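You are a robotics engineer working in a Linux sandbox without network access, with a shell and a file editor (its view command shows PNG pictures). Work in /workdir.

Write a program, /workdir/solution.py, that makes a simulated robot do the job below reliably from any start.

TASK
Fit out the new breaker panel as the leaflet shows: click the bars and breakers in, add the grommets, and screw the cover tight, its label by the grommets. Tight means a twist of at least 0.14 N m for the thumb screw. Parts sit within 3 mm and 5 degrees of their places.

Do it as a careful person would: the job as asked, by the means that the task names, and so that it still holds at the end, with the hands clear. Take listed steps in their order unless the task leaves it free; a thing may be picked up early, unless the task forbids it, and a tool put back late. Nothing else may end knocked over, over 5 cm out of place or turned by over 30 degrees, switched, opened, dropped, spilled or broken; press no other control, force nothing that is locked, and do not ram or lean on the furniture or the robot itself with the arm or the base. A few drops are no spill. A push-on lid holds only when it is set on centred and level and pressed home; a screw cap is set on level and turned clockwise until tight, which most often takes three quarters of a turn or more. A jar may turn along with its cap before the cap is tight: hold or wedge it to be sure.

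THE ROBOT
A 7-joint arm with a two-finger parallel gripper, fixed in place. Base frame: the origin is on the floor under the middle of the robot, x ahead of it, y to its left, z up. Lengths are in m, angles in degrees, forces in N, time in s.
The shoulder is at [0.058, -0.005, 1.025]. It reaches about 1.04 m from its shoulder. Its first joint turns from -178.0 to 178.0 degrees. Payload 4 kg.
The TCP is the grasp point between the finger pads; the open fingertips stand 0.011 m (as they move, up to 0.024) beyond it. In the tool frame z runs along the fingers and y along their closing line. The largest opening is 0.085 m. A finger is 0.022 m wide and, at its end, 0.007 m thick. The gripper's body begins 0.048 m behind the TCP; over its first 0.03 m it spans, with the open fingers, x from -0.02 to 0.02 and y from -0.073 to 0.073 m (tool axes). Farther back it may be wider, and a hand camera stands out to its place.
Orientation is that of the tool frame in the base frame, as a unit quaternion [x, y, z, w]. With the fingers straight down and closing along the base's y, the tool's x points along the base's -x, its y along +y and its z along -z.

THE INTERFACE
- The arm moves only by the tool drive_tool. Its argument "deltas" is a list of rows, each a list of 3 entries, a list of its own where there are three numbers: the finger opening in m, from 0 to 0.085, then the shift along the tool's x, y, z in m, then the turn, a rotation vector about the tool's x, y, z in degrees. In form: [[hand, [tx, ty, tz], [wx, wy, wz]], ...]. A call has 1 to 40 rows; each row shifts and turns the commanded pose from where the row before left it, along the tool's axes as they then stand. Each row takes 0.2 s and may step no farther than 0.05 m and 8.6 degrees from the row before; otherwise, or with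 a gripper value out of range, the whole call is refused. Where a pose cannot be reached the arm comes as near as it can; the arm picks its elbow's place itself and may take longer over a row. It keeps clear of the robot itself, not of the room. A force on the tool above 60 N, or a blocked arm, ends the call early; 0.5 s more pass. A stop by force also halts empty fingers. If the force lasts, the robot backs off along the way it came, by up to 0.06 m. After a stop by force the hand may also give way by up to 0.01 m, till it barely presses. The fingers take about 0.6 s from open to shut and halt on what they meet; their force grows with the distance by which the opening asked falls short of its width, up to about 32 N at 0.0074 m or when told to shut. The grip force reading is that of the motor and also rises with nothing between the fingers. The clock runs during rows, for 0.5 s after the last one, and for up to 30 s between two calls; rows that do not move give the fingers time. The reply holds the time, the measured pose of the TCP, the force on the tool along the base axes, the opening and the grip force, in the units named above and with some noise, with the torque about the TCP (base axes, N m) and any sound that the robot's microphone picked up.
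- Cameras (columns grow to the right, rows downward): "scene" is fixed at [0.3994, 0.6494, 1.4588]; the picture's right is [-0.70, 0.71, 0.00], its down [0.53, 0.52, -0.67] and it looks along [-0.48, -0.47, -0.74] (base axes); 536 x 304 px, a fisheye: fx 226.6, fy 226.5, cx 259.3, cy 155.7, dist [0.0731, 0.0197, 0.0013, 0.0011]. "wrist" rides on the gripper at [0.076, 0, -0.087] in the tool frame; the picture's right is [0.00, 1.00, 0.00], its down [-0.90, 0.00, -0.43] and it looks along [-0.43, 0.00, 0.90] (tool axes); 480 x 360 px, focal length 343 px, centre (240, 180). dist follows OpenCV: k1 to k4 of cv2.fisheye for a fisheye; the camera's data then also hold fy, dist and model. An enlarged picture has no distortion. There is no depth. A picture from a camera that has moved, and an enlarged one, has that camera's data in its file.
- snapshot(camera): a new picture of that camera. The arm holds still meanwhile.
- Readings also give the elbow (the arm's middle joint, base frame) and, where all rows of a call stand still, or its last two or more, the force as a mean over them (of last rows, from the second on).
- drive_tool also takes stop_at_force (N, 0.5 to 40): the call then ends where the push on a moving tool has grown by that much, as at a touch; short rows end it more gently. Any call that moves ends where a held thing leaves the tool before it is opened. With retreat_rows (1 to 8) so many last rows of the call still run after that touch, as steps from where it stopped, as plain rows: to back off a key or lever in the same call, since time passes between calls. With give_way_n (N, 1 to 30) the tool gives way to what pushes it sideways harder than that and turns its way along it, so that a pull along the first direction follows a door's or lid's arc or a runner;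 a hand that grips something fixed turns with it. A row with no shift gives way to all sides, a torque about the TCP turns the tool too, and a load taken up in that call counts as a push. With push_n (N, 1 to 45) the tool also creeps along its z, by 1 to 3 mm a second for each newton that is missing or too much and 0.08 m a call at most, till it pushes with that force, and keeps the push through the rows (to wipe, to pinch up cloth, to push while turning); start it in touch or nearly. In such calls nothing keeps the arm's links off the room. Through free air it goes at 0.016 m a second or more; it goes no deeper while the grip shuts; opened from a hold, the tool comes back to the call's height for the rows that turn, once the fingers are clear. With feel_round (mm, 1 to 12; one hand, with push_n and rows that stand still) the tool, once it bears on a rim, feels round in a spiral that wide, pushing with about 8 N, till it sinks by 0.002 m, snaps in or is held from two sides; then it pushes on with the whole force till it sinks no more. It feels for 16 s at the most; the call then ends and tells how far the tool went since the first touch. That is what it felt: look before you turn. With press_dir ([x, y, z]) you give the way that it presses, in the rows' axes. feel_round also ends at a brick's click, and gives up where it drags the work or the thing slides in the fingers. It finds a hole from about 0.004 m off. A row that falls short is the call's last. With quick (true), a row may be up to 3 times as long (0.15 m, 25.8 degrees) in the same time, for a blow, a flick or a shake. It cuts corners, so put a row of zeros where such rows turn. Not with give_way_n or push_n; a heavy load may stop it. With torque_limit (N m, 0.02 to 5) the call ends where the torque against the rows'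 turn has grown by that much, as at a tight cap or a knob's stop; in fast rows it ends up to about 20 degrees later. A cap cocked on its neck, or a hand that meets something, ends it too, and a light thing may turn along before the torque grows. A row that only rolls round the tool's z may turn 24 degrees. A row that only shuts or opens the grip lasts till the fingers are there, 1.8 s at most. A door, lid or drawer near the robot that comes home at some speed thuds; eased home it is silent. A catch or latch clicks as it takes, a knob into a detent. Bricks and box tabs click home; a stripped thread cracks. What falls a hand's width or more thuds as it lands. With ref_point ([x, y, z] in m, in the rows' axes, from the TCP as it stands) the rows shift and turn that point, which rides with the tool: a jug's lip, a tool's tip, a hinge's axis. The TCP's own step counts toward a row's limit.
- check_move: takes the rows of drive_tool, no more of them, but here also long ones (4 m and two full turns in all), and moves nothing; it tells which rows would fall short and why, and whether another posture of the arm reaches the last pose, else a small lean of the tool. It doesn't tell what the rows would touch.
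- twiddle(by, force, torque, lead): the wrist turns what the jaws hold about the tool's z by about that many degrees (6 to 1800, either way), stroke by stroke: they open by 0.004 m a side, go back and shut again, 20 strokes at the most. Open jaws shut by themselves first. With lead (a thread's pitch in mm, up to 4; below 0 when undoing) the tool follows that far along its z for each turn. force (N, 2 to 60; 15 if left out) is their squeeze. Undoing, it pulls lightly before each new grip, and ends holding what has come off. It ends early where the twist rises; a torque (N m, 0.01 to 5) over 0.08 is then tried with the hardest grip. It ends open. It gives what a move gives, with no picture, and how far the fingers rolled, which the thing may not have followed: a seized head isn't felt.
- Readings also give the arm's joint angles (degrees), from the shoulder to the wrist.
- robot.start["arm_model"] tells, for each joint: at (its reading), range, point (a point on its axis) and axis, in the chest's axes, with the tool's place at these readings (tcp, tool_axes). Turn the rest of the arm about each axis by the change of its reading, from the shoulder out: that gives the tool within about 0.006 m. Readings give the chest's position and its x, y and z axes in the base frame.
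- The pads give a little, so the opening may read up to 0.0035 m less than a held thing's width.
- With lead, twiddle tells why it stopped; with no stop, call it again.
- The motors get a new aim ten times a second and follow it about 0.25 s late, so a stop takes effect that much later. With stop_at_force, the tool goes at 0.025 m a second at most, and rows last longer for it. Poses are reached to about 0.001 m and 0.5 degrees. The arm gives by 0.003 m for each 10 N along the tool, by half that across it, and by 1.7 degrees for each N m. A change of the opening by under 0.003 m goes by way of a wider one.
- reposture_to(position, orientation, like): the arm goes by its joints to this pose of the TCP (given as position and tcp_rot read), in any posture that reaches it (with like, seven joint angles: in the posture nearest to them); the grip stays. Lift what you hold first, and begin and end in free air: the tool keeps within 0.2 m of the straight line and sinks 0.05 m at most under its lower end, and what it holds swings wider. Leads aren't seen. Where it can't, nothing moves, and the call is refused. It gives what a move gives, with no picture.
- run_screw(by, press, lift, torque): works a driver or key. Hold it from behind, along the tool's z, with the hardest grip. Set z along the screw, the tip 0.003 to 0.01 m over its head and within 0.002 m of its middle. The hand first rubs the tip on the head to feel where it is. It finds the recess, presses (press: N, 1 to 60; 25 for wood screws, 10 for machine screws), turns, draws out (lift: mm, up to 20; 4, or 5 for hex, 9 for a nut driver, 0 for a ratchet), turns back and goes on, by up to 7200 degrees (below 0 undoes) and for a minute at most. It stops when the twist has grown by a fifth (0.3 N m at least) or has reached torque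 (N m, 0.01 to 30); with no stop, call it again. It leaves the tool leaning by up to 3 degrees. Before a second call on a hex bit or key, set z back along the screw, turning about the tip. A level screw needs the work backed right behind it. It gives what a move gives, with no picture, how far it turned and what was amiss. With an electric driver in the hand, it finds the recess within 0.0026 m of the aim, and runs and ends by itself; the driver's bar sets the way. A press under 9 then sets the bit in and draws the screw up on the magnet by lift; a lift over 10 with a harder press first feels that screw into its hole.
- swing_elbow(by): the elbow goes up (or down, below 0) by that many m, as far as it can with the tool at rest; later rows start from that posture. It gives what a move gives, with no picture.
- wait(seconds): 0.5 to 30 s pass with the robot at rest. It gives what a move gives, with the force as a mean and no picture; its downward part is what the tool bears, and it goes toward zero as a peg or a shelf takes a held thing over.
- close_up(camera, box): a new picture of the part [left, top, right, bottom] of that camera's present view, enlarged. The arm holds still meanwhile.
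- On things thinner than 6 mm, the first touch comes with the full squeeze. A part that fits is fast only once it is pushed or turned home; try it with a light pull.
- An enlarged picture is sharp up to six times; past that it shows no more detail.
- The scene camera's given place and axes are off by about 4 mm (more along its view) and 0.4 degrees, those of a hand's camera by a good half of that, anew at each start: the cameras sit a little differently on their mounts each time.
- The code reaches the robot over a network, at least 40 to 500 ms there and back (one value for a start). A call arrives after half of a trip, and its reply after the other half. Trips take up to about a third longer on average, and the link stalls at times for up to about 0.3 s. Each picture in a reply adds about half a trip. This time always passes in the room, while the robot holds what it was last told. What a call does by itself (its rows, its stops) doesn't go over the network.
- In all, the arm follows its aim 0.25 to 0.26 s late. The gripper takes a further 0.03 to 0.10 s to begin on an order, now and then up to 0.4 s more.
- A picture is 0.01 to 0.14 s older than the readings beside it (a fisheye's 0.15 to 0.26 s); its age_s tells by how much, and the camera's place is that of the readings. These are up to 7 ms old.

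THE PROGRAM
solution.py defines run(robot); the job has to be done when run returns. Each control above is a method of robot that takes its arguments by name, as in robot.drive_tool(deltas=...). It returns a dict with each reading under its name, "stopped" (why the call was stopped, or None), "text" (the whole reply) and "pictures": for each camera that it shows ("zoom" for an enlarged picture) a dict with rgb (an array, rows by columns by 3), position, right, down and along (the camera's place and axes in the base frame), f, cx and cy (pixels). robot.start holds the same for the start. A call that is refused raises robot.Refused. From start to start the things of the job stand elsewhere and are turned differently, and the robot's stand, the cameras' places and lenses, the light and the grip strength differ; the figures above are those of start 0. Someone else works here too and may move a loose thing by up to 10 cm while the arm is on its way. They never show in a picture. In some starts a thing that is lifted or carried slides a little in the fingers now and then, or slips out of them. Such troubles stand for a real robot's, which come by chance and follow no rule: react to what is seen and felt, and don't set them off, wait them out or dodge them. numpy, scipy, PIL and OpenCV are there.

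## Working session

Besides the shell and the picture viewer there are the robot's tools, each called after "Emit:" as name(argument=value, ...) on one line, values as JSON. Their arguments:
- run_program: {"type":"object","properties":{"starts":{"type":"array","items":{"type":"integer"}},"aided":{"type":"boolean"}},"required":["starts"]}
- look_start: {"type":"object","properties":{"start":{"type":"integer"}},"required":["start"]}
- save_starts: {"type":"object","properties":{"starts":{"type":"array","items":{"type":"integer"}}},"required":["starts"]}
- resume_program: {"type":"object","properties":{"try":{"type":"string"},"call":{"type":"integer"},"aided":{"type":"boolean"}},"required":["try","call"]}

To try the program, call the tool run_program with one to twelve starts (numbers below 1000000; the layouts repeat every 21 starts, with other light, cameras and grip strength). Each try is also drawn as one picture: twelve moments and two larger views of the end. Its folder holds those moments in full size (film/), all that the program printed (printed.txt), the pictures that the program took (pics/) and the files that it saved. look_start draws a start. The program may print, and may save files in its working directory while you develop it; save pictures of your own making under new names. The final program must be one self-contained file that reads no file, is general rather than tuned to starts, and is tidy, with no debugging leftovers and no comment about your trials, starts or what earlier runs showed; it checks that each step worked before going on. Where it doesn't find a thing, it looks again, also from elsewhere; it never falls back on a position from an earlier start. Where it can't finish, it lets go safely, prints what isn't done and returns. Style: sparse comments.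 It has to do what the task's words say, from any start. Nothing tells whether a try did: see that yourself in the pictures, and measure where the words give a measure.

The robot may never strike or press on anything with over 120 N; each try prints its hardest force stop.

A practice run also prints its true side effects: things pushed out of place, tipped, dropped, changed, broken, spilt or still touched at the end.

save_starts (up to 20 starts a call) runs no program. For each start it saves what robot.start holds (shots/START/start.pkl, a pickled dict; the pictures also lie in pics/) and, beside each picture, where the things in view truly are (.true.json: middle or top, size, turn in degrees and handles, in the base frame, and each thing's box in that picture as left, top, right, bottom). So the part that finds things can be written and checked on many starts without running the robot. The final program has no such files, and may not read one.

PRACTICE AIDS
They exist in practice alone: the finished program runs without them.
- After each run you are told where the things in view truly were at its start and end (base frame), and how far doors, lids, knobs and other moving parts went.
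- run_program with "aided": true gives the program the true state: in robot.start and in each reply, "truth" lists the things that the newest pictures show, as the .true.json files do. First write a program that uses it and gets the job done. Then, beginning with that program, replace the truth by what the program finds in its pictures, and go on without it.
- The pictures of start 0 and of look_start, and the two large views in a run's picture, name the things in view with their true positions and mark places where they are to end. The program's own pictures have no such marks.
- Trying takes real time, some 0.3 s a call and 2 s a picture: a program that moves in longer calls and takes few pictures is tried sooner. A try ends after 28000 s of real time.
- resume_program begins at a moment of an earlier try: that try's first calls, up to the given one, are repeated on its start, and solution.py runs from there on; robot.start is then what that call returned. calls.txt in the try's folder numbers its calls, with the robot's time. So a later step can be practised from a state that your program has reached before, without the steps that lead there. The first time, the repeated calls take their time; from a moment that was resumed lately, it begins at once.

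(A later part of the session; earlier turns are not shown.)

```bash
cd /workdir; cat src/d_arm.py; sed -n 1,200p src/e_scene.py
```

```text
# ---------------------------------------------------------------- arm

DOWN = np.diag([-1.0, 1.0, -1.0])
STILL = [0.0, 0.0, 0.0]


class Arm:
    """Turns poses into rows and keeps track of the commanded pose."""

    def __init__(self, robot):
        self.robot, start = robot, robot.start
        self.mount, self.bias, self.tone = Pose(), EYE, TABLE_TONE
        self.read(start)
        self.aim, self.opening = self.pose, 0.085
        points = np.array(start['arm_model']['point']) + start['chest position']
        self.shoulder = np.r_[points[0, :2], points[1, 2]]
        self.upper, self.fore = np.linalg.norm(points[3] - points[1]), np.linalg.norm(points[5] - points[3])
        self.wrist = np.linalg.norm(points[5] - start['position']) - 0.002
        self.lens = self.pose.inverse() * camera_pose(start['pictures']['wrist'])

    @property
    def pose(self):
        return Pose(self.reading.p, self.bias @ self.reading.R)

    def read(self, reply):
        self.reading = Pose(reply['position'], Rotation.from_quat(reply['tcp_rot']).as_matrix())
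        self.width, self.joints = reply['gripper_width'], np.array(reply['joint angles'])
        self.force = np.array(reply.get('mean force', reply['wrist_force']))
        self.stopped, self.heard = reply['stopped'] or '', str(reply.get('heard', ''))

    def posture(self, poses):
        """Joint angles with the elbow up, and the shoulder's distance from the wrist."""
        x, z = poses.R[..., 0], poses.R[..., 2]
        w = poses.p - z * self.wrist - self.shoulder
        span, a, b = np.linalg.norm(w, axis=-1), self.upper, self.fore
        bend = np.degrees(np.arccos(np.clip((span ** 2 - a * a - b * b) / (2 * a * b), -1, 1)))
        lift = between(w, UP) - np.degrees(np.arccos(np.clip((a * a + span ** 2 - b * b) / (2 * a * span), -1, 1)))
        pan = np.degrees(np.arctan2(w[..., 1], w[..., 0]))
        frame = about(2, pan) @ about(1, lift + bend)
        v = np.einsum('...i,...ij->...j', z, frame)
        twist, pitch = np.degrees(np.arctan2(v[..., 1], v[..., 0])), between(v, UP)
        v = np.einsum('...i,...ij->...j', -x, frame @ about(2, twist) @ about(1, pitch))
        roll = -np.degrees(np.arctan2(v[..., 1], v[..., 0]))
        return np.stack([pan, lift, 0 * pan, bend, -twist, pitch, roll], -1), span

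    def strain(self, poses):
        """0 for an easy pose, over 1 for one out of reach."""
        q, span = self.posture(poses)
        full = self.upper + self.fore
        terms = [(span - full + 0.036) / 0.03, (q[..., 3] - 122) / 16, (q[..., 5] - 100) / 13, (28 - q[..., 5]) / 18,
                 (np.abs(q[..., 4]) - 85) / 35, (np.abs(q[..., 6]) - 135) / 27, (2 - q[..., 1]) / 25]
        return np.maximum(np.max(terms, 0), 0)

    def drawn_in(self, poses, span):
        """The poses, moved level toward the shoulder where the wrist would be farther from it than the span."""
        w = poses.p - poses.R[..., 2] * self.wrist - self.shoulder
        span = np.maximum(span, self.upper + self.fore - 0.008)
        excess = np.maximum(np.hypot(w[:, 0], w[:, 1]) - np.sqrt(np.maximum(span ** 2 - w[:, 2] ** 2, 0)), 0)
        return poses.moved(-unit(w * [1, 1, 0]) * excess[:, None])

    def line(self, start, end, count):
        """Poses from start to end, rolling the way that the last joint allows."""
        lean = swing(start.R[:, 2], end.R[:, 2])
        rest = (turn(lean) @ start.R).T @ end.R
        roll = np.degrees(np.arctan2(rest[1, 0], rest[0, 0]))
        t = np.linspace(0, 1, 13)

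        def at(t, roll):
            return Pose(start.p + np.outer(t, end.p - start.p), turn(np.outer(t, lean)) @ start.R @ about(2, t * roll))

        last = np.unwrap(self.posture(at(t, roll))[0][:, 6], period=360)
        if abs(last[-1]) > 180 and abs(roll) > 20:
            roll -= 360 * np.sign(roll)
        return self.drawn_in(at(np.linspace(0, 1, count + 1), roll), self.posture(Pose.stack([start, end]))[1].max())

    def route(self, stops, start=None, step=0.045, angle=8.2):
        """The poses that the rows lead through, the start first."""
        poses = [Pose.stack([start or self.aim])]
        for end in stops:
            begin = poses[-1][-1]
            rough = self.line(begin, end, 12)
            turned = angle_of(transposed(rough.R[:-1]) @ rough.R[1:]).max() * 12
            count = int(max(12 * np.linalg.norm(np.diff(rough.p, axis=0), axis=1).max() / step, turned / angle)) + 1
            poses.append(self.line(begin, end, count)[1:])
        return Pose.join(poses)

    def follow(self, route, settle=0, **options):
        """Drives along a route that begins at the commanded pose; True if nothing stopped it."""
        steps, heard = route[:-1].inverse() * route[1:], ''
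        rows = [[self.opening, shift.tolist(), twist.tolist()] for shift, twist in zip(steps.p, turn_vector(steps.R))]
        rows += [[self.opening, STILL, STILL]] * settle
        for first in range(0, len(rows), 40):
            self.read(self.robot.drive_tool(deltas=rows[first:first + 40], **options))
            heard = self.heard = heard + self.heard
            if self.stopped:
                self.aim = self.pose
                return False
        self.aim = route[-1]
        if np.linalg.norm(self.force) < 7 and not options:
            off = self.pose.p - self.aim.p
            if np.linalg.norm(off) > 0.006 or angle_of(self.pose.R @ self.aim.R.T) > 3:
                self.aim, self.stopped = self.pose, 'fell short'
                return False
            self.aim = Pose(self.aim.p + 0.25 * off, turn(0.25 * turn_vector(self.pose.R @ self.aim.R.T)) @ self.aim.R)
        return True

    def move(self, *stops, step=0.045, angle=8.2, settle=0, **options):
        return self.follow(self.route(stops, step=step, angle=angle), settle, **options)

    def home_in(self, target, within=0.0004, tries=5):
        """Corrects the tool's pose by its readings, in free air."""
        for _ in range(tries):
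            off, twist = target.p - self.pose.p, turn_vector(target.R @ self.pose.R.T)
            if np.linalg.norm(off * [1, 1, 0.5]) < within and np.linalg.norm(twist) < 900 * within:
                break
            self.aim = self.pose
            if not self.move(Pose(self.pose.p + 0.7 * off, turn(0.7 * twist) @ self.pose.R), step=0.01, settle=1):
                return False
        self.aim = self.pose
        return True

    def hold_still(self, rows=2):
        self.read(self.robot.drive_tool(deltas=[[self.opening, STILL, STILL]] * rows))

    def feel_down(self, force, width):
        """Presses straight down and feels round for a way in."""
        self.read(self.robot.drive_tool(deltas=[[self.opening, STILL, STILL]] * 3, push_n=force, feel_round=width,
                                        press_dir=(self.pose.R.T @ -UP).tolist()))
        self.aim = self.pose

    def grip(self, opening):
        self.opening = float(np.clip(opening, 0, 0.085))
        self.hold_still(1)

    def reposture(self, pose):
        like = self.posture(pose)[0]
        try:
            self.read(self.robot.reposture_to(position=pose.p.tolist(), like=like.tolist(),
                                              orientation=Rotation.from_matrix(pose.R).as_quat().tolist()))
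        except self.robot.Refused:
            return False
        self.aim = self.pose if self.stopped else pose
        return not self.stopped

    def picture(self, target=None, size=None):
        """A wrist picture, or an enlarged one of size metres about the target."""
        if target is not None:
            q = (self.pose * self.lens * self.mount).inverse().of(target)
            info = self.robot.start['pictures']['wrist']
            full = np.array(info['rgb'].shape[1::-1], float)
            half = full / 2 * np.clip(size / q[2] * info['f'] / full[1], 0.2, 1)
            centre = np.clip(q[:2] / q[2] * info['f'] + [info['cx'], info['cy']], half, full - half)
            if half[0] < 0.42 * full[0]:
                box = np.r_[centre - half, centre + half].round().astype(int).tolist()
                return View(self.robot.close_up(camera='wrist', box=box)['pictures']['zoom'], self)
        return View(self.robot.snapshot(camera='wrist')['pictures']['wrist'], self)

    def viewpoint(self, target, distance, heading, lean=0, roll=0):
        """The tool's pose for a camera that looks at the target, leaning from plumb toward heading."""
        tool = about(2, heading + 180) @ DOWN
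        level = turn(swing((tool @ self.lens.R)[:, 2], -UP)) @ tool
        R = turn(about(2, heading)[:, 1] * -lean) @ about(2, roll) @ level
        return Pose(target - (R @ self.lens.R)[:, 2] * distance - R @ self.lens.p, R)


# ---------------------------------------------------------------- looking round

TABLE_HEIGHT = 0.74
STOCK = ((LEAFLET, 1), (COVER, 1), (STRIP, 1), (DOUBLE, 1), (RED_20, 3), (BLUE_15, 3), (YELLOW_GF, 2), (MAIN, 1),
         (GROUND_BAR, 1), (NEUTRAL_BAR, 1), (GROMMET, 3), (SCREW, 4), (REST, 2))
FIXTURES = (LEAFLET, STRIP, REST)
UNSEEN_PARTS = Solids.of([(-650, 650, -275, 400, 0, 90)])
UNSEEN_LEAFLET = Solids.of([(-330, 380, 105, 400, 0, 130), (-330, 380, 170, 400, 0, 270)])
RISES = np.r_[0:120:7, 135, 160, 190, 240, 300] * MM
TOUR = ((-380, 100, 420), (-380, -120, 420), (-100, -170, 360), (150, -170, 360), (430, -100, 450), (430, 50, 450))
WIDE_TOUR = tuple((x, y, 340) for y, xs in ((-170, range(-520, 521, 208)), (20, range(520, -521, -208)), (230, (-520, -320, 480)))
                  for x in xs)


class Failure(Exception):
    """The job cannot go on."""


class Mishap(Exception):
    """A step went wrong, and another try may mend it."""


class Thing:
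    """pose is None while it is lost; last is where to look first."""

    def __init__(self, shape):
        self.shape, self.pose, self.last, self.views = shape, None, None, []
        self.placed = self.fast = False

    @property
    def middle(self):
        return self.pose.of(self.shape.middle)

    def lose(self):
        if self.pose is not None and not self.fast:
            self.last, self.pose, self.placed, self.views = self.middle, None, False, []


class Sighting:
    """A pose fitted to pictures, and how well they bear it out."""

    def __init__(self, evidence, pose, slack, reaches):
        shape = evidence.shape
        self.pose, fits = align(shape, pose, evidence.views, slack, reaches)
        poses = Pose.stack([self.pose])
        colour, area, edge, length, busy = evidence.terms(poses, None)[:, 0]
        self.fit, self.colour, self.edge = fits.mean(), colour / (area + 1e-9), edge / (length + 1e-9)
        self.lead = min([(colour - rival.terms(poses, None)[0, 0]) / (area + 1e-9) for rival in evidence.rivals], default=1)
        self.mistaken = self.lead < -0.02
        self.merit = np.sum(fits - 0.4) / len(shape.edges) + 0.5 * colour / shape.skin[:, 6].sum()
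        self.share = len(fits) / len(shape.edges)
        coloured = self.colour > (-0.3 if shape in FIXTURES and self.edge > 0.6 else 0.05)
        self.likely = self.fit > 0.45 and self.colour > 0 and self.share > 0.1 and not self.mistaken
        self.sound = self.fit > 0.58 and self.edge > 0.28 and self.share > 0.2 and coloured and not self.mistaken


class Scout:
    """Knows where things are, and moves the hand among them."""

    def __init__(self, robot):
        self.arm, self.random = Arm(robot), np.random.default_rng(1)
        self.panel, self.table, self.surveyed = None, TABLE_HEIGHT, False
        self.things = [Thing(shape) for shape, count in STOCK for _ in range(count)]

    def known(self, *without):
        return [thing for thing in self.things if thing.pose is not None and thing not in without]

    def solids(self, *without):
        if self.panel is None:
            return Solids.of([(-2000, 2000, -2000, 2000, 0, self.table / MM + 150)])
        fixed = [PANEL.solids, BENCH] + [UNSEEN_PARTS] * (not self.surveyed) + [UNSEEN_LEAFLET] * (self.things[0].pose is None)
        return Solids.join([Solids.join(fixed).at(self.panel)] + [t.shape.solids.at(t.pose) for t in self.known(*without)])

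    def scenery(self, *without):
        return Solids.join([PANEL.looks.at(self.panel), BENCH.at(self.panel)]
                           + [t.shape.looks.at(t.pose) for t in self.known(*without)])

    def on_panel(self, x, y, z=0):
        return self.panel.of(np.array([x, y, z]) * MM)

    def from_edge(self, points):
        """How far points are inside the bench's outline."""
        top = BENCH[:1].at(self.panel)
        return (top.half[0] - np.abs((points - top.centre[0]) @ top.R[0]))[..., :2].min(-1)

    def passable(self, route, body, world, margin):
        """Whether the route is in reach and keeps the margin; straight over its ends, their own room will do."""
        strain = self.arm.strain(route)
        if strain.max() > max(1, strain[0] + 0.05):
            return False
        gap = gaps(body, route, world, margin + MM).min(1)
        sweep = np.linalg.norm(np.diff(route.of(body.centre)[..., :2], axis=0), axis=-1).min(1)
        gone = np.r_[0, np.cumsum(sweep + 0.0004 * angle_of(transposed(route.R[:-1]) @ route.R[1:]))]
        wanted = np.minimum(margin, np.minimum(gap[0] + 0.4 * gone, gap[-1] + 0.4 * (gone[-1] - gone)))
        return bool(np.all(gap >= wanted - 3e-4))

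    def arch(self, stops, body, world, margin, spread):
        """A way along the stops, lifted no higher than it takes to clear the world."""
        arm = self.arm
        legs = [arm.route([b], a, 0.02, 8)[1:] for a, b in zip(stops, stops[1:])]
        base, corners = Pose.join([Pose.stack(stops[:1])] + legs), np.cumsum([len(leg) for leg in legs])
        spans, z = arm.posture(base)[1], base.p[:, 2].copy()
        waiting, needs = np.arange(len(base)), np.full(len(base), -np.inf)
        for rise in RISES:
            clear = gaps(body, arm.drawn_in(base[waiting].raised(rise), spans[waiting]), world, margin + MM).min(1) > margin
            needs[waiting[clear]] = z[waiting[clear]] + rise if rise else -np.inf
            waiting = waiting[~clear]
            if not len(waiting):
                break
        else:
            return None
        z, bends = np.maximum(z, maximum_filter1d(needs, spread)), [0]
        while bends[-1] < len(z) - 1:
            slopes = (z[bends[-1] + 1:] - z[bends[-1]]) / np.arange(1, len(z) - bends[-1])
            bends.append(bends[-1] + 1 + np.nonzero(slopes > slopes.max() - 1e-6)[0][-1])
        index = np.union1d(bends, corners)
        lifted = arm.drawn_in(base[index].moved(np.outer(np.interp(index, bends, z[bends]) - base.p[index, 2], UP)), spans[index])
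        return [lifted[i] for i in range(len(index)) if i or z[0] > base.p[0, 2]] + stops[-1:] * int(z[-1] > base.p[-1, 2])

    def way(self, end, body, world, margin=0.015, start=None, laden=False, over=()):
        """The stops of a short and clear way, best over one of the given spots; or None."""
        arm, start = self.arm, start or self.arm.aim
        half, plans = arm.line(start, end, 2)[1], [[start, end], [start, start.backed(0.05), end.backed(0.05), end]]
        for radius, turns in itertools.product((0.66, 0.56, 0.46), ([half.R], [plumb(half.R)], [plumb(start.R), plumb(end.R)])):
            hub = np.r_[arm.shoulder[:2] + unit((half.p - arm.shoulder)[:2]) * radius, half.p[2]]
            plans.append([start] + [Pose(hub, R) for R in turns] + [end])

        def length(stops):
            poses = Pose.stack(stops)
            overboard = max(0.05 - self.from_edge(poses.p[1:]).min(), 0) if laden else 0
            return np.linalg.norm(np.diff(poses.p, axis=0), axis=1).sum() + 0.01 * len(stops) + 10 * overboard

        if self.passable(arm.route([end], start, 0.01, 4), body, world, margin):
            return [end]
        plans = [[start, Pose(np.r_[spot[:2], half.p[2]], half.R), end] for spot in over] + sorted(plans, key=length)
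        for plan, spread in itertools.product(plans, (3, 11)):
            stops = self.arch(plan, body, world, margin + 0.004, spread)
            if stops and self.passable(arm.route(stops, start, 0.01, 4), body, world, margin):
                return stops
        return None

    def travel(self, end, settle=2):
        """Takes the empty hand to a pose."""
        arm = self.arm
        for _ in range(3):
            stops = self.way(end, hand_shape(max(arm.opening, arm.width)), self.solids())
            if stops is None:
                return False
            if arm.move(*stops, settle=settle):
                return True
            log('travel stopped', arm.stopped)
            if arm.stopped != 'fell short':
                arm.move(arm.aim.backed(0.02).raised(0.01))
        return False

    def viewpoints(self, target, distance, leans, others=()):
        """Clear poses that look at the target, the handiest and most unlike the other views first."""
        arm = self.arm
        poses = Pose.stack([arm.viewpoint(target, distance, heading, lean, roll) for lean in leans
                            for heading in range(0, 360, 30) for roll in range(0, 360 if lean else 1, 45)])
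        strain, world = arm.strain(poses), self.solids()
        room = gaps(hand_shape(arm.opening), poses, world, 0.04).min(1)
        keep = (strain < 0.7) & (room > 0.016)
        poses, cost = poses[keep], (strain + 20 * (0.04 - room))[keep]
        eyes = (poses * arm.lens).p
        cost += np.linalg.norm(poses.p - arm.aim.p, axis=1) + angle_of(poses.R @ arm.aim.R.T) / 150
        cost += np.abs(arm.posture(poses)[0][:, 6] - arm.joints[6]) / 400
        for view in others:
            cost += 1.5 * np.maximum(1 - between(eyes - target, view.pose.p - target) / 45, 0)
        cost += [3 * (world.distances(np.linspace(target + UP * 0.012, eye, 12)[2:]).min() < 0.002) for eye in eyes]
        return [poses[i] for i in np.argsort(cost)]

    def look_at(self, target, distance, leans=(15, 30), others=(), size=None):
        for extra in (0, 0.07, 0.15):
            for pose in self.viewpoints(target, distance + extra, leans + (40, 50) * (extra > 0), others)[:4]:
                if self.travel(pose):
                    return self.arm.picture(target if size else None, size)
        return self.arm.picture()

    def unfold(self):
        """Brings the arm into the elbow-up posture that the plans assume."""
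        arm = self.arm
        heading = np.degrees(np.arctan2(*(arm.pose.p - arm.shoulder)[1::-1]))
        pose = self.overview(np.clip(heading, -35, 15))
        if abs(arm.joints[2]) > 8 and abs(arm.joints[0] - heading) > 90 or not arm.move(pose):
            arm.reposture(pose)
        if abs(arm.joints[2]) > 8:
            arm.reposture(pose)

    def overview(self, heading):
        return self.arm.viewpoint(np.r_[about(2, heading)[:2, 0] * 0.66, self.table], 0.52, heading, 12)

    def fit_panel(self, views):
        for view in views:
            view.expect(Solids.of([(-3000, 3000, -3000, 3000, 0, self.table / MM, WOOD)]))
        found = Evidence(PANEL, views, self.random).search(
            lambda n: about(2, self.random.uniform(0, 360, n)), Floor(self.table), lambda p: p[:, 0] > 0.1, 5000)
        slack = (0.01, 0.01, 0.003, 0.005, 0.005, 0.1)
        fits = [align(PANEL, pose, views, slack, (8, 5, 3, 2, 1.5, 1)) for pose in found[:3]]
        if not fits:
```

```bash
cd /workdir; sed -n 200,400p src/e_scene.py
```

```text
        if not fits:
            return None, 0
        best = max(fits, key=lambda fit: fit[1].mean())[0]
        fits += [align(PANEL, best * Pose([x * PITCH * MM, 0, 0]), views, slack, (4, 3, 2, 1)) for x in (-1, -0.5, 0.5, 1)]
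        return max(((pose, fit.mean()) for pose, fit in fits), key=lambda fit: fit[1])

    def find_panel(self):
        arm = self.arm
        self.unfold()
        here = np.degrees(np.arctan2(*arm.pose.p[1::-1]))
        for heading in sorted((-35, 15), key=lambda h: abs(h - here)) + [-10, -60, 40, -85, 65]:
            self.travel(self.overview(heading))
            view = arm.picture()
            pose, fit = self.fit_panel([view])
            log('panel fit', fit)
            if fit > 0.6 and view.shows(pose.of(PANEL.corners)).mean() > 0.7:
                self.panel, arm.tone = pose, view.tone
                views = self.calibrate(view)
                if views:
                    return views
                self.panel, self.table, arm.mount, arm.bias = None, TABLE_HEIGHT, Pose(), EYE
        raise Failure("the panel's box was not found")

    def calibrate(self, first):
        """Measures the box and the camera's seat on the hand together, from unlike views."""
        arm, views = self.arm, [first]
        for _ in range(5):
            poses = self.viewpoints(self.on_panel(0, 0, 40), 0.31, (10, 25, 38), views)
            unlike = [min(angle_of(pose.R @ view.tool.R.T) for view in views) for pose in poses]
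            for i in sorted(range(len(poses)), key=lambda i: i / len(poses) - min(unlike[i], 80) / 60)[:6]:
                if self.travel(poses[i], settle=3):
                    views.append(arm.picture())
                    break
        slack = (0.01, 0.01, 0.003, 0.002, 0.002, 0.1)
        for reaches in ((10, 7, 5, 4, 3, 3), (3, 2, 1.5, 1, 0.7, 0.5, 0.5)):
            pose, fit = align(PANEL, self.panel, views, slack, reaches, calibrate=True)
            self.panel = Pose(pose.p, about(2, pose.yaw))
        self.table, arm.tone = self.panel.p[2] - 0.0004, np.median([view.tone for view in views], 0)
        log('calibrated', fit.mean(), self.panel.p, self.panel.yaw, arm.mount.p * 1000, turn_vector(arm.mount.R), turn_vector(arm.bias))
        arm.aim = arm.pose
        return views if fit.mean() > 0.72 else None

    def evidence(self, shape, views, *without):
        world = self.scenery(*without)
        return Evidence(shape, [view.expect(world) for view in views], self.random)

    def slack(self, shape, pose):
        if shape in (COVER, LEAFLET) or abs(pose.of(shape.corners)[:, 2].min() - self.table) > 1e-4:
            return FREE
        return (0.01, 0.01, 0.003) + FLAT[3:] if shape is SCREW and pose.R[2, 2] > 0.99 else FLAT

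    def sight(self, evidence, pose, twins=()):
        """The best fit of the shape near the pose, or near a turn of it that looks much the same."""
        shape, slack = evidence.shape, self.slack(evidence.shape, pose)
        found = [Sighting(evidence, pose, slack, (12, 8, 5, 4) * (shape in (COVER, LEAFLET)) + (3, 2, 1.5, 1, 0.7))]
        for R in twins:
            twin = shape.turned(found[0].pose, R)
            if slack is not FREE:
                twin = shape.resting(*twin.of(shape.middle)[:2], self.table, twin.R)
            found.append(Sighting(evidence, twin, slack, (2, 1.5, 1, 0.7)))
        return max(found, key=lambda sighting: sighting.merit)

    def take_stock(self, views):
        """Looks in the pictures for all that is not found yet, standing as it is set out; gives the doubtful spots."""
        doubts = []
        for shape, _ in STOCK:
            wanted = [thing for thing in self.things if thing.shape is shape and thing.pose is None]
            if not wanted:
                continue
            evidence, spread = self.evidence(shape, views), 6 if shape in FIXTURES else 180
            poses = evidence.search(lambda n: about(2, self.panel.yaw + self.random.uniform(-spread, spread, n)) @ shape.rests[0],
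                                    Floor(self.table + 0.012 * (shape is COVER)), lambda p: self.from_edge(p) > -0.03,
                                    1500 * len(wanted) + 1000, 3 * len(wanted) + 2)
            found = [self.sight(evidence, pose, [R for R in shape.twins if R[2, 2] > 0.9]) for pose in poses]
            for seen in sorted(found, key=lambda seen: -seen.merit):
                log(' stock', shape.name, self.panel.inverse().of(seen.pose.p) / MM, seen.fit, seen.colour, seen.edge, seen.merit, seen.share, self.intrusion(shape, seen.pose) / MM, len(wanted) and seen.sound and seen.merit > 0.2 and self.intrusion(shape, seen.pose) < 0.004)
                if wanted and seen.merit > 0.1 and self.intrusion(shape, seen.pose) < 0.004:
                    if seen.sound and seen.merit > 0.2:
                        wanted.pop(0).pose = seen.pose
                    elif seen.fit > 0.45 and seen.colour > 0.1 and not seen.mistaken and shape not in FIXTURES:
                        doubts.append((shape, seen.pose.of(shape.middle)))
        return doubts

    def intrusion(self, shape, pose, *without):
        """How deep the shape would stand in the box or in a known thing; screws stand in the strip and in the corners."""
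        others = [PANEL.solids.at(self.panel)] + [thing.shape.solids.at(thing.pose) for thing in self.known(*without)]
        return -gaps(shape.solids[:1] if shape is SCREW else shape.solids, Pose.stack([pose]), Solids.join(others)).min()

    def lost(self):
        return [thing for thing in self.things if thing.pose is None and thing.shape not in FIXTURES]

    def clear_up(self, doubts):
        for shape, spot in doubts[:5]:
            if any(thing.shape is shape for thing in self.lost()):
                self.take_stock(self.look_twice(spot, 0.2 + shape.radius))

    def survey(self):
        views = self.find_panel()
        views += [self.look_at(self.on_panel(x, y), distance * MM) for x, y, distance in TOUR]
        views.append(self.look_at(self.on_panel(0, 200, 150), 0.42, (40, 50)))
        self.clear_up(self.take_stock(views))
        for first in range(0, len(WIDE_TOUR), 3):
            if self.lost():
                more = [self.look_at(self.on_panel(x, y), distance * MM, (10, 20))
                        for x, y, distance in WIDE_TOUR[first:first + 3]]
                self.clear_up(self.take_stock(views[:6] + more))
        self.surveyed = True

    def any_turns(self, shape, flat):
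        def turns(n):
            R = about(2, self.random.uniform(0, 360, n)) @ shape.rests[self.random.integers(len(shape.rests), size=n)]
            return R if flat else turn(self.random.normal(size=(n, 3)) * self.random.choice((8, 30, 60), (n, 1)) * [1, 1, 0]) @ R
        return turns

    def hunt(self, thing, views, centre, radius):
        """Sightings of a thing that may lie in any way, on the bench or on other things; the best first."""
        shape, evidence = thing.shape, self.evidence(thing.shape, views, thing)

        def within(points):
            return np.linalg.norm((points - centre)[:, :2], axis=1) < radius

        heaps = Floor(self.table, self.solids(thing), centre)
        poses = evidence.search(self.any_turns(shape, True), Floor(self.table), within, 5000, 8)[:3]
        poses += evidence.search(self.any_turns(shape, False), heaps, within, 30000, 10, tumble=True)[:5]
        found = [self.sight(evidence, shape.levelled(pose, self.table) or pose, shape.twins) for pose in poses]
        log(*[f'\n    hunt {shape.name} {fmt(self.panel.inverse().of(seen.pose.of(shape.middle)) / MM)} {fmt(seen.pose.R[2])} {fmt(np.array([seen.fit, seen.colour, seen.edge, seen.merit, seen.share]) * 100)} {fmt(self.intrusion(shape, seen.pose, thing) / MM)}' for seen in found])
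        found = [seen for seen in found if not seen.mistaken and self.intrusion(shape, seen.pose, thing) < 0.012]
        return sorted(found, key=lambda seen: -seen.merit)

    def look_twice(self, target, distance, others=()):
        first = self.look_at(target, distance, (15, 25), others)
        return [first, self.look_at(target, distance, (15, 25), [*others, first])]

    def review(self, views, centre, radius, *without):
        """Gives up the places of things near the centre that the pictures no longer bear out."""
        for thing in self.known(*without):
            if thing.shape not in FIXTURES and not thing.fast and np.linalg.norm(thing.middle - centre) < radius \
                    and any(view.shows(thing.middle, 25) for view in views):
                seen = Sighting(self.evidence(thing.shape, views, thing), thing.pose, FLAT, (3, 2, 1.5, 1))
                log(' review', thing.shape.name, len(views), seen.share, seen.fit, seen.colour, seen.edge, (seen.pose.p - thing.pose.p) / MM)
                if seen.share > 0.2 * len(views) and (seen.fit < 0.42 and seen.edge < 0.2 or seen.lead < -0.2):
                    thing.lose()

    def pin_down(self, thing, rough):
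        """Looks at a rough sighting from ever more sides, till the pictures bear it out or belie it."""
        shape, views = thing.shape, []
        for _ in range(3):
            thing.pose = rough.pose
            views += self.look_twice(thing.middle, 0.17 + shape.radius, views)
            found = self.hunt(thing, views, thing.middle, 0.05 + shape.radius)
            found.append(self.sight(self.evidence(shape, views, thing), rough.pose, shape.twins))
            rough = max(found, key=lambda seen: seen.merit)
            keep(self, 'found' if rough.sound else 'rough', views[-1], shape, rough.pose)
            if rough.sound and rough.merit > 0.05 * len(views):
                thing.pose, thing.views = rough.pose, views
                return True
            if not rough.likely:
                break
        thing.pose = None
        return False

    def seek(self, thing):
        """Finds a lost thing: first round where it was, then all over the bench."""
        self.arm.grip(0.085)
        spots, seen = [np.r_[thing.last[:2], self.table + 0.03]] * 3 if thing.last is not None else [], []
        for i, spot in enumerate(spots + [self.on_panel(x, y, 30) for x, y, _ in WIDE_TOUR]):
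            views = self.look_twice(spot, 0.3 + thing.shape.radius, seen if i < len(spots) else ())
            seen = seen * (i < len(spots)) + views
            self.review(views, spot, 0.25)
            for rough in [rough for rough in self.hunt(thing, seen, spot, 0.2) if rough.likely][:1]:
                if self.pin_down(thing, rough):
                    return
        raise Failure(f'a {thing.shape.name} is nowhere to be found')

    def measure(self, thing):
        """Measures a thing from two sides."""
        views = self.look_twice(thing.middle, 0.2 + thing.shape.radius)
        seen = self.sight(self.evidence(thing.shape, views, thing), thing.pose)
        log(' measure', thing.shape.name, seen.fit, seen.colour, seen.edge, (seen.pose.p - thing.pose.p) @ self.panel.R / MM, turn_vector(seen.pose.R @ thing.pose.R.T) @ self.panel.R)
        keep(self, 'measure', views[-1], thing.shape, seen.pose)
        if not seen.sound:
            thing.lose()
            raise Mishap(f'the {thing.shape.name} is not where it was')
        thing.pose, thing.views = seen.pose, views
```

```bash
cd /workdir; cat src/f_grips.py
```

```text
# ---------------------------------------------------------------- grips

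ROOM = 0.003


class Grips:
    """The ways to hold a shape: poses of the tool in the shape's frame, with their widths and costs.
    A pinch is a closing axis, the block between the pads, the pads' offsets, the area that suffices and a penalty."""

    def __init__(self, shape, pinches, step=15):
        parts = [self.sample(shape, step, *pinch) for pinch in pinches]
        self.poses = Pose.join([part[0] for part in parts])
        self.width, self.cost, self.central = [np.concatenate([part[i] for part in parts]) for i in (1, 2, 3)]
        self.lever = np.linalg.norm((self.poses.backed(-fingertip(self.width)[:, None]).p - shape.middle)[:, :2], axis=1)

    @staticmethod
    def sample(shape, step, axis, block, offsets, enough, penalty):
        low, high = np.sort(np.reshape(block, (3, 2))).T * MM
        width, centre = (high - low)[axis], (low + high) / 2
        ticks = [[a + 1e-4] if i == axis else np.arange(a + MM / 2, b, MM) for i, (a, b) in enumerate(zip(low, high))]
        face = np.array(list(itertools.product(*ticks)))
        face = face[shape.solids.distances(face).min(1) < 0.0004] - centre
        z = -EYE[2 if axis < 2 else 0]
        depths, lines, poses, costs = np.arange(38, 1.9, -0.5) * MM, [], [], []
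        for angle, side, offset in itertools.product(np.arange(0, 360, step), (1, -1), np.array(offsets) * MM):
            R = about(axis, angle) @ np.c_[np.cross(side * EYE[axis], z), side * EYE[axis], z]
            x, _, along = (face @ R).T
            under = np.abs(x - offset) < 0.011
            if under.any() and (shape.rests[:, 2] @ shape.same @ R[:, 2]).min() < -0.3:
                tips = along[under].min() + depths
                covered = along[under] < tips[:, None]
                area = covered.sum(1)
                spots = covered @ face[under] / np.maximum(area, 1)[:, None]
                aside = np.abs(spots @ R[:, 0]) / 0.04
                keep = (area > 0.3 * enough) & (area < 1.6 * enough) & (aside < 1.5) & (tips < along[under].max() + 0.006)
                poses.append(Pose(centre + np.outer(tips - fingertip(width), R[:, 2]) + offset * R[:, 0],
                                  np.tile(R, (len(tips), 1, 1)))[keep])
                costs.append(penalty + (2.5 * np.maximum(1 - area / enough, 0) ** 2 + aside)[keep])
                lines += [(len(poses), offset == 0)] * keep.sum()
        poses, costs, (lines, central) = Pose.join(poses), np.concatenate(costs), np.array(lines).T
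        keep = gaps(hand_shape(width + 0.002), poses, shape.solids, 0.002).min(1) > 0.0004
        keep &= gaps(hand_shape(width + 0.002)[4:], poses, shape.solids, 0.003).min(1) > 0.002
        keep = np.concatenate([np.nonzero(keep & (lines == line))[0][::4] for line in np.unique(lines)])
        return poses[keep], np.full(len(keep), width), costs[keep], central[keep] > 0


@functools.cache
def grips_of(shape):
    if shape is COVER:
        return Grips(shape, [(1, HANDLE, (-16, -8, 0, 8, 16), 380, 0)], 7.5)
    if shape is SCREW:
        return Grips(shape, [(1, (-2, 2, -9.5, 9.5, 18.5, 28), (-5, 0, 5), 37, 0)])
    if shape is GROMMET:
        block = (-15, 15, -6.5, 6.5, 0, 24)
        return Grips(shape, [(1, block, (-5, 0, 5), 300, 0), (0, block, (0,), 110, 0.3), (2, block, (0,), 170, 0.3)])
    if shape in (GROUND_BAR, NEUTRAL_BAR):
        return Grips(shape, [(axis, (-70, 70, -6, 6, 0, 14), (-54, -36, -20, -8, 0, 8, 20, 36, 54), 220, 0) for axis in (1, 2)], 7.5)
    w = shape.solids.half[0, 0] / MM
    return Grips(shape, [(1, (-w, w, -22, 22, 49.5, 60), (-8, -6, -4, 0, 4, 6, 8), 150, 0),
                         (1, (-w, w, -38, 38, 0, 49.5), (-12, -6, 0, 6, 12), 300, 0.6),
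                         (0, (-w, w, -38, 38, 0, 60), (-28, -14, 0, 14, 28), 400, 0.2),
                         (2, (-w, w, -3, 22, 0, 60), (-4, 0, 4), 250, 1)])


@functools.cache
def cover_edges():
    """Pinches that can drag the cover but not bear it: the handle's ends, and the plate between window and rim."""
    ends = [(0, block, (-8, 0, 8), 45, 1) for block in mirrored(115, 160, -20, 20, 0, 3, y=(1,))]
    sides = [(1, block, (0,), 45, 1) for x in (0, 85, -85) for block in mirrored(x - 20, x + 20, 23, 95, 0, 3, x=(1,))]
    return Grips(COVER, [(0, HANDLE, (-4, 0, 4), 120, 0)] + ends + sides, 7.5)


def unlike_grips(found):
    """The cheapest few grips that differ from each other; a grip is a cost, a tool pose, a width and a slop."""
    chosen = []
    for grip in sorted((grip for grip in found if np.isfinite(grip[0])), key=lambda grip: grip[0]):
        if len(chosen) < 5 and all(angle_of(grip[1].R @ other[1].R.T) > 25 or grip[2] != other[2] for other in chosen):
            chosen.append(grip)
    return chosen


class Move:
    """One pick and put: the tool's pose in the thing's frame, and where the thing goes.
    The fingers come down with slop on each side. With a push, the thing is not lifted: the tool shifts by that and yaws."""

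    def __init__(self, hold, width, target, final=False, slop=ROOM, push=None, yaw=0):
        self.hold, self.width, self.target, self.final = hold, width, target, final
        self.slop, self.rough, self.push, self.yaw = slop, slop != ROOM, push, yaw

    def slid(self, tool):
        return Pose(tool.p + self.push, about(2, self.yaw) @ tool.R)


class Planner(Scout):
    STAGE_COST, GOOD_GRIP = 3, 4

    def __init__(self, robot):
        super().__init__(robot)
        self.misses = []

    def room(self, tools, width, world, opened=ROOM):
        """The least gap of the hand, shut and open at the poses and open on its way there."""
        wide, least = hand_shape(min(width + 2 * opened, 0.085)), np.full(len(tools), 0.008)
        for body, back in ((hand_shape(width + 0.001)[:4], 0), (wide, 0), (wide, 0.022), (wide, 0.045)):
            live = np.nonzero(least > 0.0008)[0]
            gap = gaps(body, tools[live].backed(back), world, 0.011)
            gap[:, 4:] -= 0.003
            least[live] = np.minimum(least[live], gap.min(1))
        return least

    def awkwardness(self, tools, widths, world, lift, opened=ROOM):
        """The cost of having the hand at each pose; infinite where it can't be. Poses that have failed cost more."""
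        strain = np.maximum(self.arm.strain(tools), self.arm.strain(tools.raised(lift)))
        room = np.zeros(len(tools))
        for width in np.unique(widths):
            live = (strain < 0.97) & (widths == width)
            room[live] = self.room(tools[live], width, world, opened)
        costs = 1.5 * strain ** 2 + 2 * (1 + tools.R[:, 2, 2]) + (np.maximum(0.005 - room, 0) / 0.0035) ** 2
        for miss in self.misses:
            alike = np.abs(np.sum(tools.R * miss.R, 1)).min(1) > 0.93
            costs += 1.5 * alike * (np.linalg.norm(tools.p - miss.p, axis=1) < 0.015)
        return np.where(room > 0.0008, costs, np.inf)

    def options(self, shape, poses, world, lean=70, lift=0.05, among=True):
        """The cost of every grip at each pose and symmetry."""
        grips = grips_of(shape)
        frames = poses.R[:, None] @ shape.same
        down, askew = [frames[..., 2, :] @ grips.poses.R[..., i].T for i in (2, 1)]
        n, i, g = index = np.nonzero((-down > np.cos(np.radians(lean))) & (np.abs(askew) < 0.8) & among)
        tools = shape.turned(poses[n], shape.same[i]) * grips.poses[g]
        costs = np.full(down.shape, np.inf)
        costs[index] = grips.cost[g] + 4 * askew[index] ** 2 + self.awkwardness(tools, grips.width[g], world, lift)
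        return costs

    def free_spots(self, thing, world):
        """Two handy places of the bench with room for the thing."""
        spots = np.array([self.on_panel(x, y, 12) for x in range(-600, 601, 25) for y in range(-200, 351, 25)])
        lying = world[world.corners()[..., 2].max(1) > self.table + 0.002]
        room = np.minimum(lying.distances(spots).min(1), self.from_edge(spots) - 0.03) - thing.shape.radius
        cost = 2 * np.linalg.norm(spots - thing.middle, axis=1) + 25 * np.maximum(0.07 - room, 0) + 100 * (room < 0.01)
        cost += 6 * np.maximum(np.abs(np.linalg.norm((spots - self.arm.shoulder)[:, :2], axis=1) - 0.53) - 0.04, 0)
        best = spots[np.argmin(cost)]
        return best, spots[np.argmin(cost + 10 * (np.linalg.norm(spots - best, axis=1) < 0.12))]

    def stages(self, thing, world):
        """Poses in which the thing could be set down for a new grip."""
        shape, turns = thing.shape, np.zeros((0, 3, 3))
        for rest, yaw in itertools.product(shape.rests[shape is SCREW:], range(0, 360, 30)):
            if not (shape.apart(turns, about(2, yaw) @ rest) < 10).any():
                turns = np.concatenate([turns, [about(2, yaw) @ rest]])
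        poses = Pose.stack([shape.resting(*spot[:2], self.table, R) for spot in self.free_spots(thing, world) for R in turns])
        return poses[gaps(shape.solids, poses.raised(0.005 + 0.008 * (shape is COVER)), world).min(1) > 0.004]

    def load(self, shape, hold, width):
        return Solids.join([hand_shape(width + 0.001), shape.solids.at(hold.inverse())])

    def choose(self, thing, here, targets, costs, hover, world):
        """The cheapest move for which there is a way; only the first target is the final one."""
        shape, grips, arm = thing.shape, grips_of(thing.shape), self.arm
        total = here.min(0) + costs.min(1) + np.linalg.norm(targets.p - thing.pose.p, axis=1)[:, None]
        best = np.argsort(total, axis=None)[:400]
        n, g = np.unravel_index(best[np.isfinite(total.ravel()[best])], total.shape)
        holds = shape.turned(Pose(), shape.same) * grips.poses[g[:, None]]
        picks, puts = thing.pose * holds, targets[n[:, None]] * holds
        rolls = np.abs(arm.posture(picks)[0][:, :, None, 6] - arm.posture(puts)[0][:, None, :, 6])
        total = here.T[g][:, :, None] + costs[n, :, g][:, None] + rolls / 200
        total += np.linalg.norm(targets.p[n] - thing.pose.p, axis=1)[:, None, None]
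        for _ in range(8):
            if not np.isfinite(total).any():
                break
            k, i, j = np.unravel_index(total.argmin(), total.shape)
            move = Move(holds[k, i], grips.width[g[k]], puts[k, j] * holds[k, i].inverse(), n[k] == 0)
            end = puts[k, j].moved(hover if move.final else UP * 0.012)
            if self.way(end, self.load(shape, move.hold, move.width), world, 0.008, picks[k, i], laden=True):
                log('move', shape.name, 'final' if move.final else self.panel.inverse().of(move.target.p) / MM, 'cost', total.min(), 'w', move.width, 'hold', move.hold.p / MM, move.hold.R[:, 2], 'lean', between(picks[k, i].R[:, 2], -UP), between(puts[k, j].R[:, 2], -UP))
                return move
            log('  no way', total.min(), move.width, move.hold.p / MM, arm.posture(picks[k, i])[0], arm.posture(end)[0], arm.strain(picks[k, i]), arm.strain(end))
            alike = (angle_of(picks.R @ picks.R[k, i].T) < 20)[:, :, None] & (angle_of(puts.R @ puts.R[k, j].T) < 20)[:, None]
            total[alike & (n == n[k])[:, None, None]] = np.inf
        return None

    def plan(self, thing, seat, limit):
        """The next move toward the seat: straight there, or to a place where a better grip can be had.
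        None if the thing, as it lies, has no grip that costs less than the limit."""
        shape, world = thing.shape, self.solids(thing)
        here, hover = self.options(shape, Pose.stack([thing.pose]), world)[0], self.panel.R @ seat.hover
        if not here.min() < limit:
            return None
        for tilt in seat.tilts:
            goal = self.panel * Pose(seat.spot, about(0, tilt))
            there = self.options(shape, Pose.stack([goal]), world, 47, 0.085 if seat.aside else 0.045,
                                 grips_of(shape).lever < (0.027 if seat.clicks else np.inf))
            if there.min() < self.GOOD_GRIP:
                break
        if (here.min(0) + there[0].min(0)).min() < there.min() + 1.5 * self.STAGE_COST:
            move = self.choose(thing, here, Pose.stack([goal]), there, hover, world)
            if move:
                return move
        stages = self.stages(thing, world)
        if not len(stages):
            return None
        among = grips_of(shape).central & (grips_of(shape).cost < 1.2)
        for ends in here, there[0]:
            among[np.argsort(ends.min(0))[:120]] = True
        picks = puts = self.options(shape, stages, world, 62, 0.03, among)
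        if shape in (COVER, SCREW):
            stages = stages.raised(0.007)
            puts = self.options(shape, stages, world, 62, 0.03, among)
        holding = there[0].min(0)
        for _ in range(3):
            onward = (picks.min(1) + holding).min(1) + self.STAGE_COST
            holding = np.minimum(holding, (puts.min(1) + onward[:, None]).min(0))
        return self.choose(thing, here, Pose.join([Pose.stack([goal]), stages]),
                           np.concatenate([there, puts + onward[:, None, None]]), hover, world)

    def rough_grips(self, thing, world, count=25000):
        """Pinches that come at the thing askew."""
        shape, grips, random, found = thing.shape, grips_of(thing.shape), self.random, []
        own, frames = shape.solids.at(thing.pose), thing.pose.R[2] @ shape.same
        seeds = np.argwhere((frames @ grips.poses.R[..., 2].T < -0.5) & (np.abs(frames @ grips.poses.R[..., 1].T) < 0.7))
        for slop in (0.004, 0.008, 0.013) * bool(len(seeds)):
            i, g = random.choice(seeds, count).T
            tips = Pose(np.outer(fingertip(grips.width[g]) - 0.003, UP))
            jolts = random.normal(size=(count, 3)) * [22, 0, 22] * (random.random((count, 3)) < 0.55)
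            jolted = Pose(random.normal(size=(count, 3)) * [0.005, 0.001, 0], turn(jolts))
            tools = shape.turned(thing.pose, shape.same[i]) * grips.poses[g] * tips * jolted * tips.inverse()
            handy = self.arm.strain(tools) < 0.97
            for width in np.unique(grips.width):
                k, wide = np.nonzero(handy & (grips.width[g] == width))[0], hand_shape(min(width + 2 * slop, 0.085))
                k = k[gaps(wide[:6], tools[k], world, 0.002).min(1) > 0]
                k = k[np.minimum(gaps(wide, tools[k], own, 0.002), gaps(wide, tools[k].backed(0.01), own, 0.002)).min(1) > MM]
                bite = -gaps(hand_shape(0.5 * width)[:4], tools[k], own, MM).reshape(-1, 2, 2).min(1).max(1)
                k, bite = k[bite > 0.0015], bite[bite > 0.0015]
                costs = self.awkwardness(tools[k], grips.width[g[k]], world, 0.05, slop) + grips.cost[g[k]] + 50 * slop
                costs += np.linalg.norm(jolts[k], axis=1) / 20 + np.maximum(0.004 - bite, 0) / 0.002
                found += [(costs[j], tools[k[j]], width, slop) for j in np.argsort(costs)[:200]]
        return unlike_grips(found)

    def edge_grips(self, thing, world):
        grips = cover_edges()
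        tools = thing.pose * grips.poses
        costs = grips.cost + self.awkwardness(tools, grips.width, world, 0.01, 0.004)
        return unlike_grips((costs[i], tools[i], grips.width[i], 0.004) for i in np.argsort(costs)[:300])

    def havens(self, thing, world):
        """Poses just over free places, in which the thing faces the arm as it does now."""
        for spot in self.free_spots(thing, world):
            pan = turn(swing(*[(p - self.arm.shoulder) * [1, 1, 0] for p in (thing.middle, spot)]))
            yield thing.shape.resting(*spot[:2], self.table + 0.01, pan @ thing.pose.R)

    def plan_snatch(self, thing):
        """A move by a rough grip that lifts a small thing out of a corner."""
        world = self.solids(thing)
        for (_, tool, width, slop), target in itertools.product(self.rough_grips(thing, world), self.havens(thing, world)):
            hold = thing.pose.inverse() * tool
            if self.way(target.raised(0.012) * hold, self.load(thing.shape, hold, width), world, 0.008, tool, laden=True):
                log('snatch', thing.shape.name, self.panel.inverse().of(target.p) / MM, width, slop, (self.panel.inverse() * tool).R[:, 2], (self.panel.inverse() * tool).R[:, 1])
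                return Move(hold, width, target, slop=slop)
        return None

    def touches(self, thing, world, count=80000):
        """Unlike ways to set the shut fingers beside the thing: cost, tool, and the point and normal of the side."""
        shape, random, hand, own = thing.shape, self.random, hand_shape(0), thing.shape.solids.at(thing.pose)
        solid = shape.solids.distances(shape.skin[:, :3]).min(1) < 1e-4
        sides = random.choice(shape.skin[solid & (np.abs(shape.skin[:, 3:6] @ thing.pose.R[2]) < 0.7)], count)
        points, normals = thing.pose.of(sides[:, :3]), unit(sides[:, 3:6] @ thing.pose.R.T * [1, 1, 0])
        R = turn(random.normal(size=(count, 3)) * [25, 25, 0]) @ about(2, 45 * random.integers(8, size=count)) @ self.panel.R @ DOWN
        tips = hand[:2].hull() @ transposed(R)
        heights = points[:, 2] - random.uniform(0, 0.01, count)
        tools = Pose(np.c_[(points + 0.022 * normals - tips.mean(1))[:, :2], heights - tips[..., 2].min(1)], R)
        k = np.nonzero((heights > self.table + 0.002) & (self.arm.strain(tools) < 0.97))[0]
        tools.p[k] -= normals[k] * (gaps(hand[:4], tools[k], own).min(1, keepdims=True) - 0.0025)
        k = k[gaps(hand[:6], tools[k], world, 0.002).min(1) > MM]
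        k = k[np.minimum(gaps(hand, tools[k], own, 0.003), gaps(hand, tools[k].backed(0.012), own, 0.003)).min(1) > 0.002]
        bite = -gaps(hand[:4], tools[k].moved(-normals[k] * 0.012), own, MM).min(1)
        costs = self.awkwardness(tools[k], np.zeros(len(k)), world, 0.03, 0) + (np.maximum(0.006 - bite, 0) / 0.002) ** 2
        costs += (heights[k] - own.corners()[..., 2].min()) / 0.02
        chosen = []
        for i in np.argsort(costs)[:np.sum(costs < 8)]:
            near = np.linalg.norm(points[k[chosen]] - points[k[i]], axis=1) < 0.25 * shape.radius
            if not (near & (normals[k[chosen]] @ normals[k[i]] > 0.8)).any():
                chosen.append(i)
        return zip(costs[chosen], tools[k[chosen]], points[k[chosen]], normals[k[chosen]])

    def slides(self, thing, world):
        """Drags by a grip and pushes with shut fingers: cost, move, and the poses that the thing goes through."""
        shape, steps, back = thing.shape, np.linspace(0, 1, 7), thing.pose.inverse()

        def path(pivot, push, yaw):
            return Pose(pivot + np.outer(steps, push), about(2, steps * yaw)) * Pose(-pivot) * thing.pose

        grips, lengths, yaws = self.rough_grips(thing, world), (0.03, 0.06), (0,)
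        if shape is COVER:
            grips, lengths, yaws = self.edge_grips(thing, world), (0.03, 0.07, 0.12), (0, 20, -20, 40, -40)
        for (cost, tool, width, slop), heading, yaw in itertools.product(grips, range(0, 360, 45), yaws):
            for push in np.outer(lengths, about(2, heading + self.panel.yaw)[:, 0]):
                way = path(tool.p, push, yaw)
                yield 0.3 * cost + abs(yaw) / 100, Move(back * tool, width, way[-1], slop=slop, push=push, yaw=yaw), way
        inertia = 0.8 * np.sum((thing.pose.of(shape.skin[:, :3]) - thing.middle)[:, :2] ** 2, 1).mean()
        for cost, tool, point, normal in self.touches(thing, world):
            for push in np.outer((0.022, 0.038, 0.058, 0.083), -normal):
                lever = point - thing.middle
                yaw = np.degrees(np.cross(lever, push)[2] / (inertia + lever[:2] @ lever[:2]))
                way = path(point, push, yaw)
                if abs(yaw) < 40:
                    yield 1 + 0.5 * cost + abs(yaw) / 50, Move(back * tool, 0, way[-1], slop=0, push=push), way

    def remoteness(self, shape, poses):
        """How far the arm has to stretch for the handiest grip at each pose."""
        grips = grips_of(shape)
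        tools = poses[:, None] * grips.poses[grips.central]
        return (self.arm.posture(tools)[1] + (tools.R[..., 2, 2] > -0.45)).min(1)

    def plan_slide(self, thing, limit):
        """A slide that takes the thing to where it has a grip within the limit; with no limit, nearer to the arm will do."""
        shape, world, box = thing.shape, self.solids(thing), PANEL.solids.at(self.panel)
        others = Solids.join([other.shape.solids.at(other.pose) for other in self.known(thing)])
        moves, costs = [], []
        for cost, move, way in self.slides(thing, world):
            far, tool = np.linalg.norm(move.push), thing.pose * move.hold
            if self.arm.strain(move.slid(tool)) > 1 or self.from_edge(move.target.of(shape.middle)) < 0.04 + shape.radius / 4:
                continue
            jam, sweep = [max(-gaps(shape.solids, way.raised(0.003), solids, MM).min(), 0) for solids in (box, others)]
            hand = hand_shape(min(move.width + 2 * move.slop, 0.085))
            if jam < 0.002 + 0.3 * far * (move.width == 0) \
                    and self.passable(self.arm.route([move.slid(tool)], tool, 0.005, 3), hand, world, 0.0008):
                moves.append(move)
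                costs.append(cost + 8 * far + 100 * jam + 400 * sweep)
        if not moves:
            return None
        targets = Pose.stack([move.target for move in moves])
        onward = self.options(shape, targets, world, among=grips_of(shape).cost < 1.2).min((1, 2))
        gain = self.remoteness(shape, Pose.stack([thing.pose])) - self.remoteness(shape, targets)
        onward = np.minimum(onward, np.where(gain > 0.01, 14 - 50 * np.minimum(gain, 0.15), np.inf))
        best = np.argmin(costs + np.where(onward < limit, onward, np.inf))
        log('slide', shape.name, len(moves), moves[best].width, moves[best].slop, np.sort(costs + onward)[:5], onward[best], 'from', self.panel.inverse().of((thing.pose * moves[best].hold).backed(-0.024).p) / MM, moves[best].push @ self.panel.R / MM, (self.panel.inverse() * thing.pose * moves[best].hold).R[:, 2], 'to', self.panel.inverse().of(targets[best].of(shape.middle)) / MM, (targets[best] * thing.pose.inverse()).yaw)
        return moves[best] if onward[best] < limit else None

    def next_move(self, loose, seat):
        """One of the loose things and its next move: by a good grip, by a slide toward one, or as best it can be had."""
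        for limit in (self.GOOD_GRIP, np.inf):
            for thing in loose:
                move = self.plan(thing, seat, limit)
                if move:
                    return thing, move
            for thing in loose:
                snatch = limit > self.GOOD_GRIP and thing.shape is not COVER
                move = snatch and self.plan_snatch(thing) or self.plan_slide(thing, limit)
                if move:
                    return thing, move
        raise Failure(f'there is no grip for the {seat.shape.name}')
```

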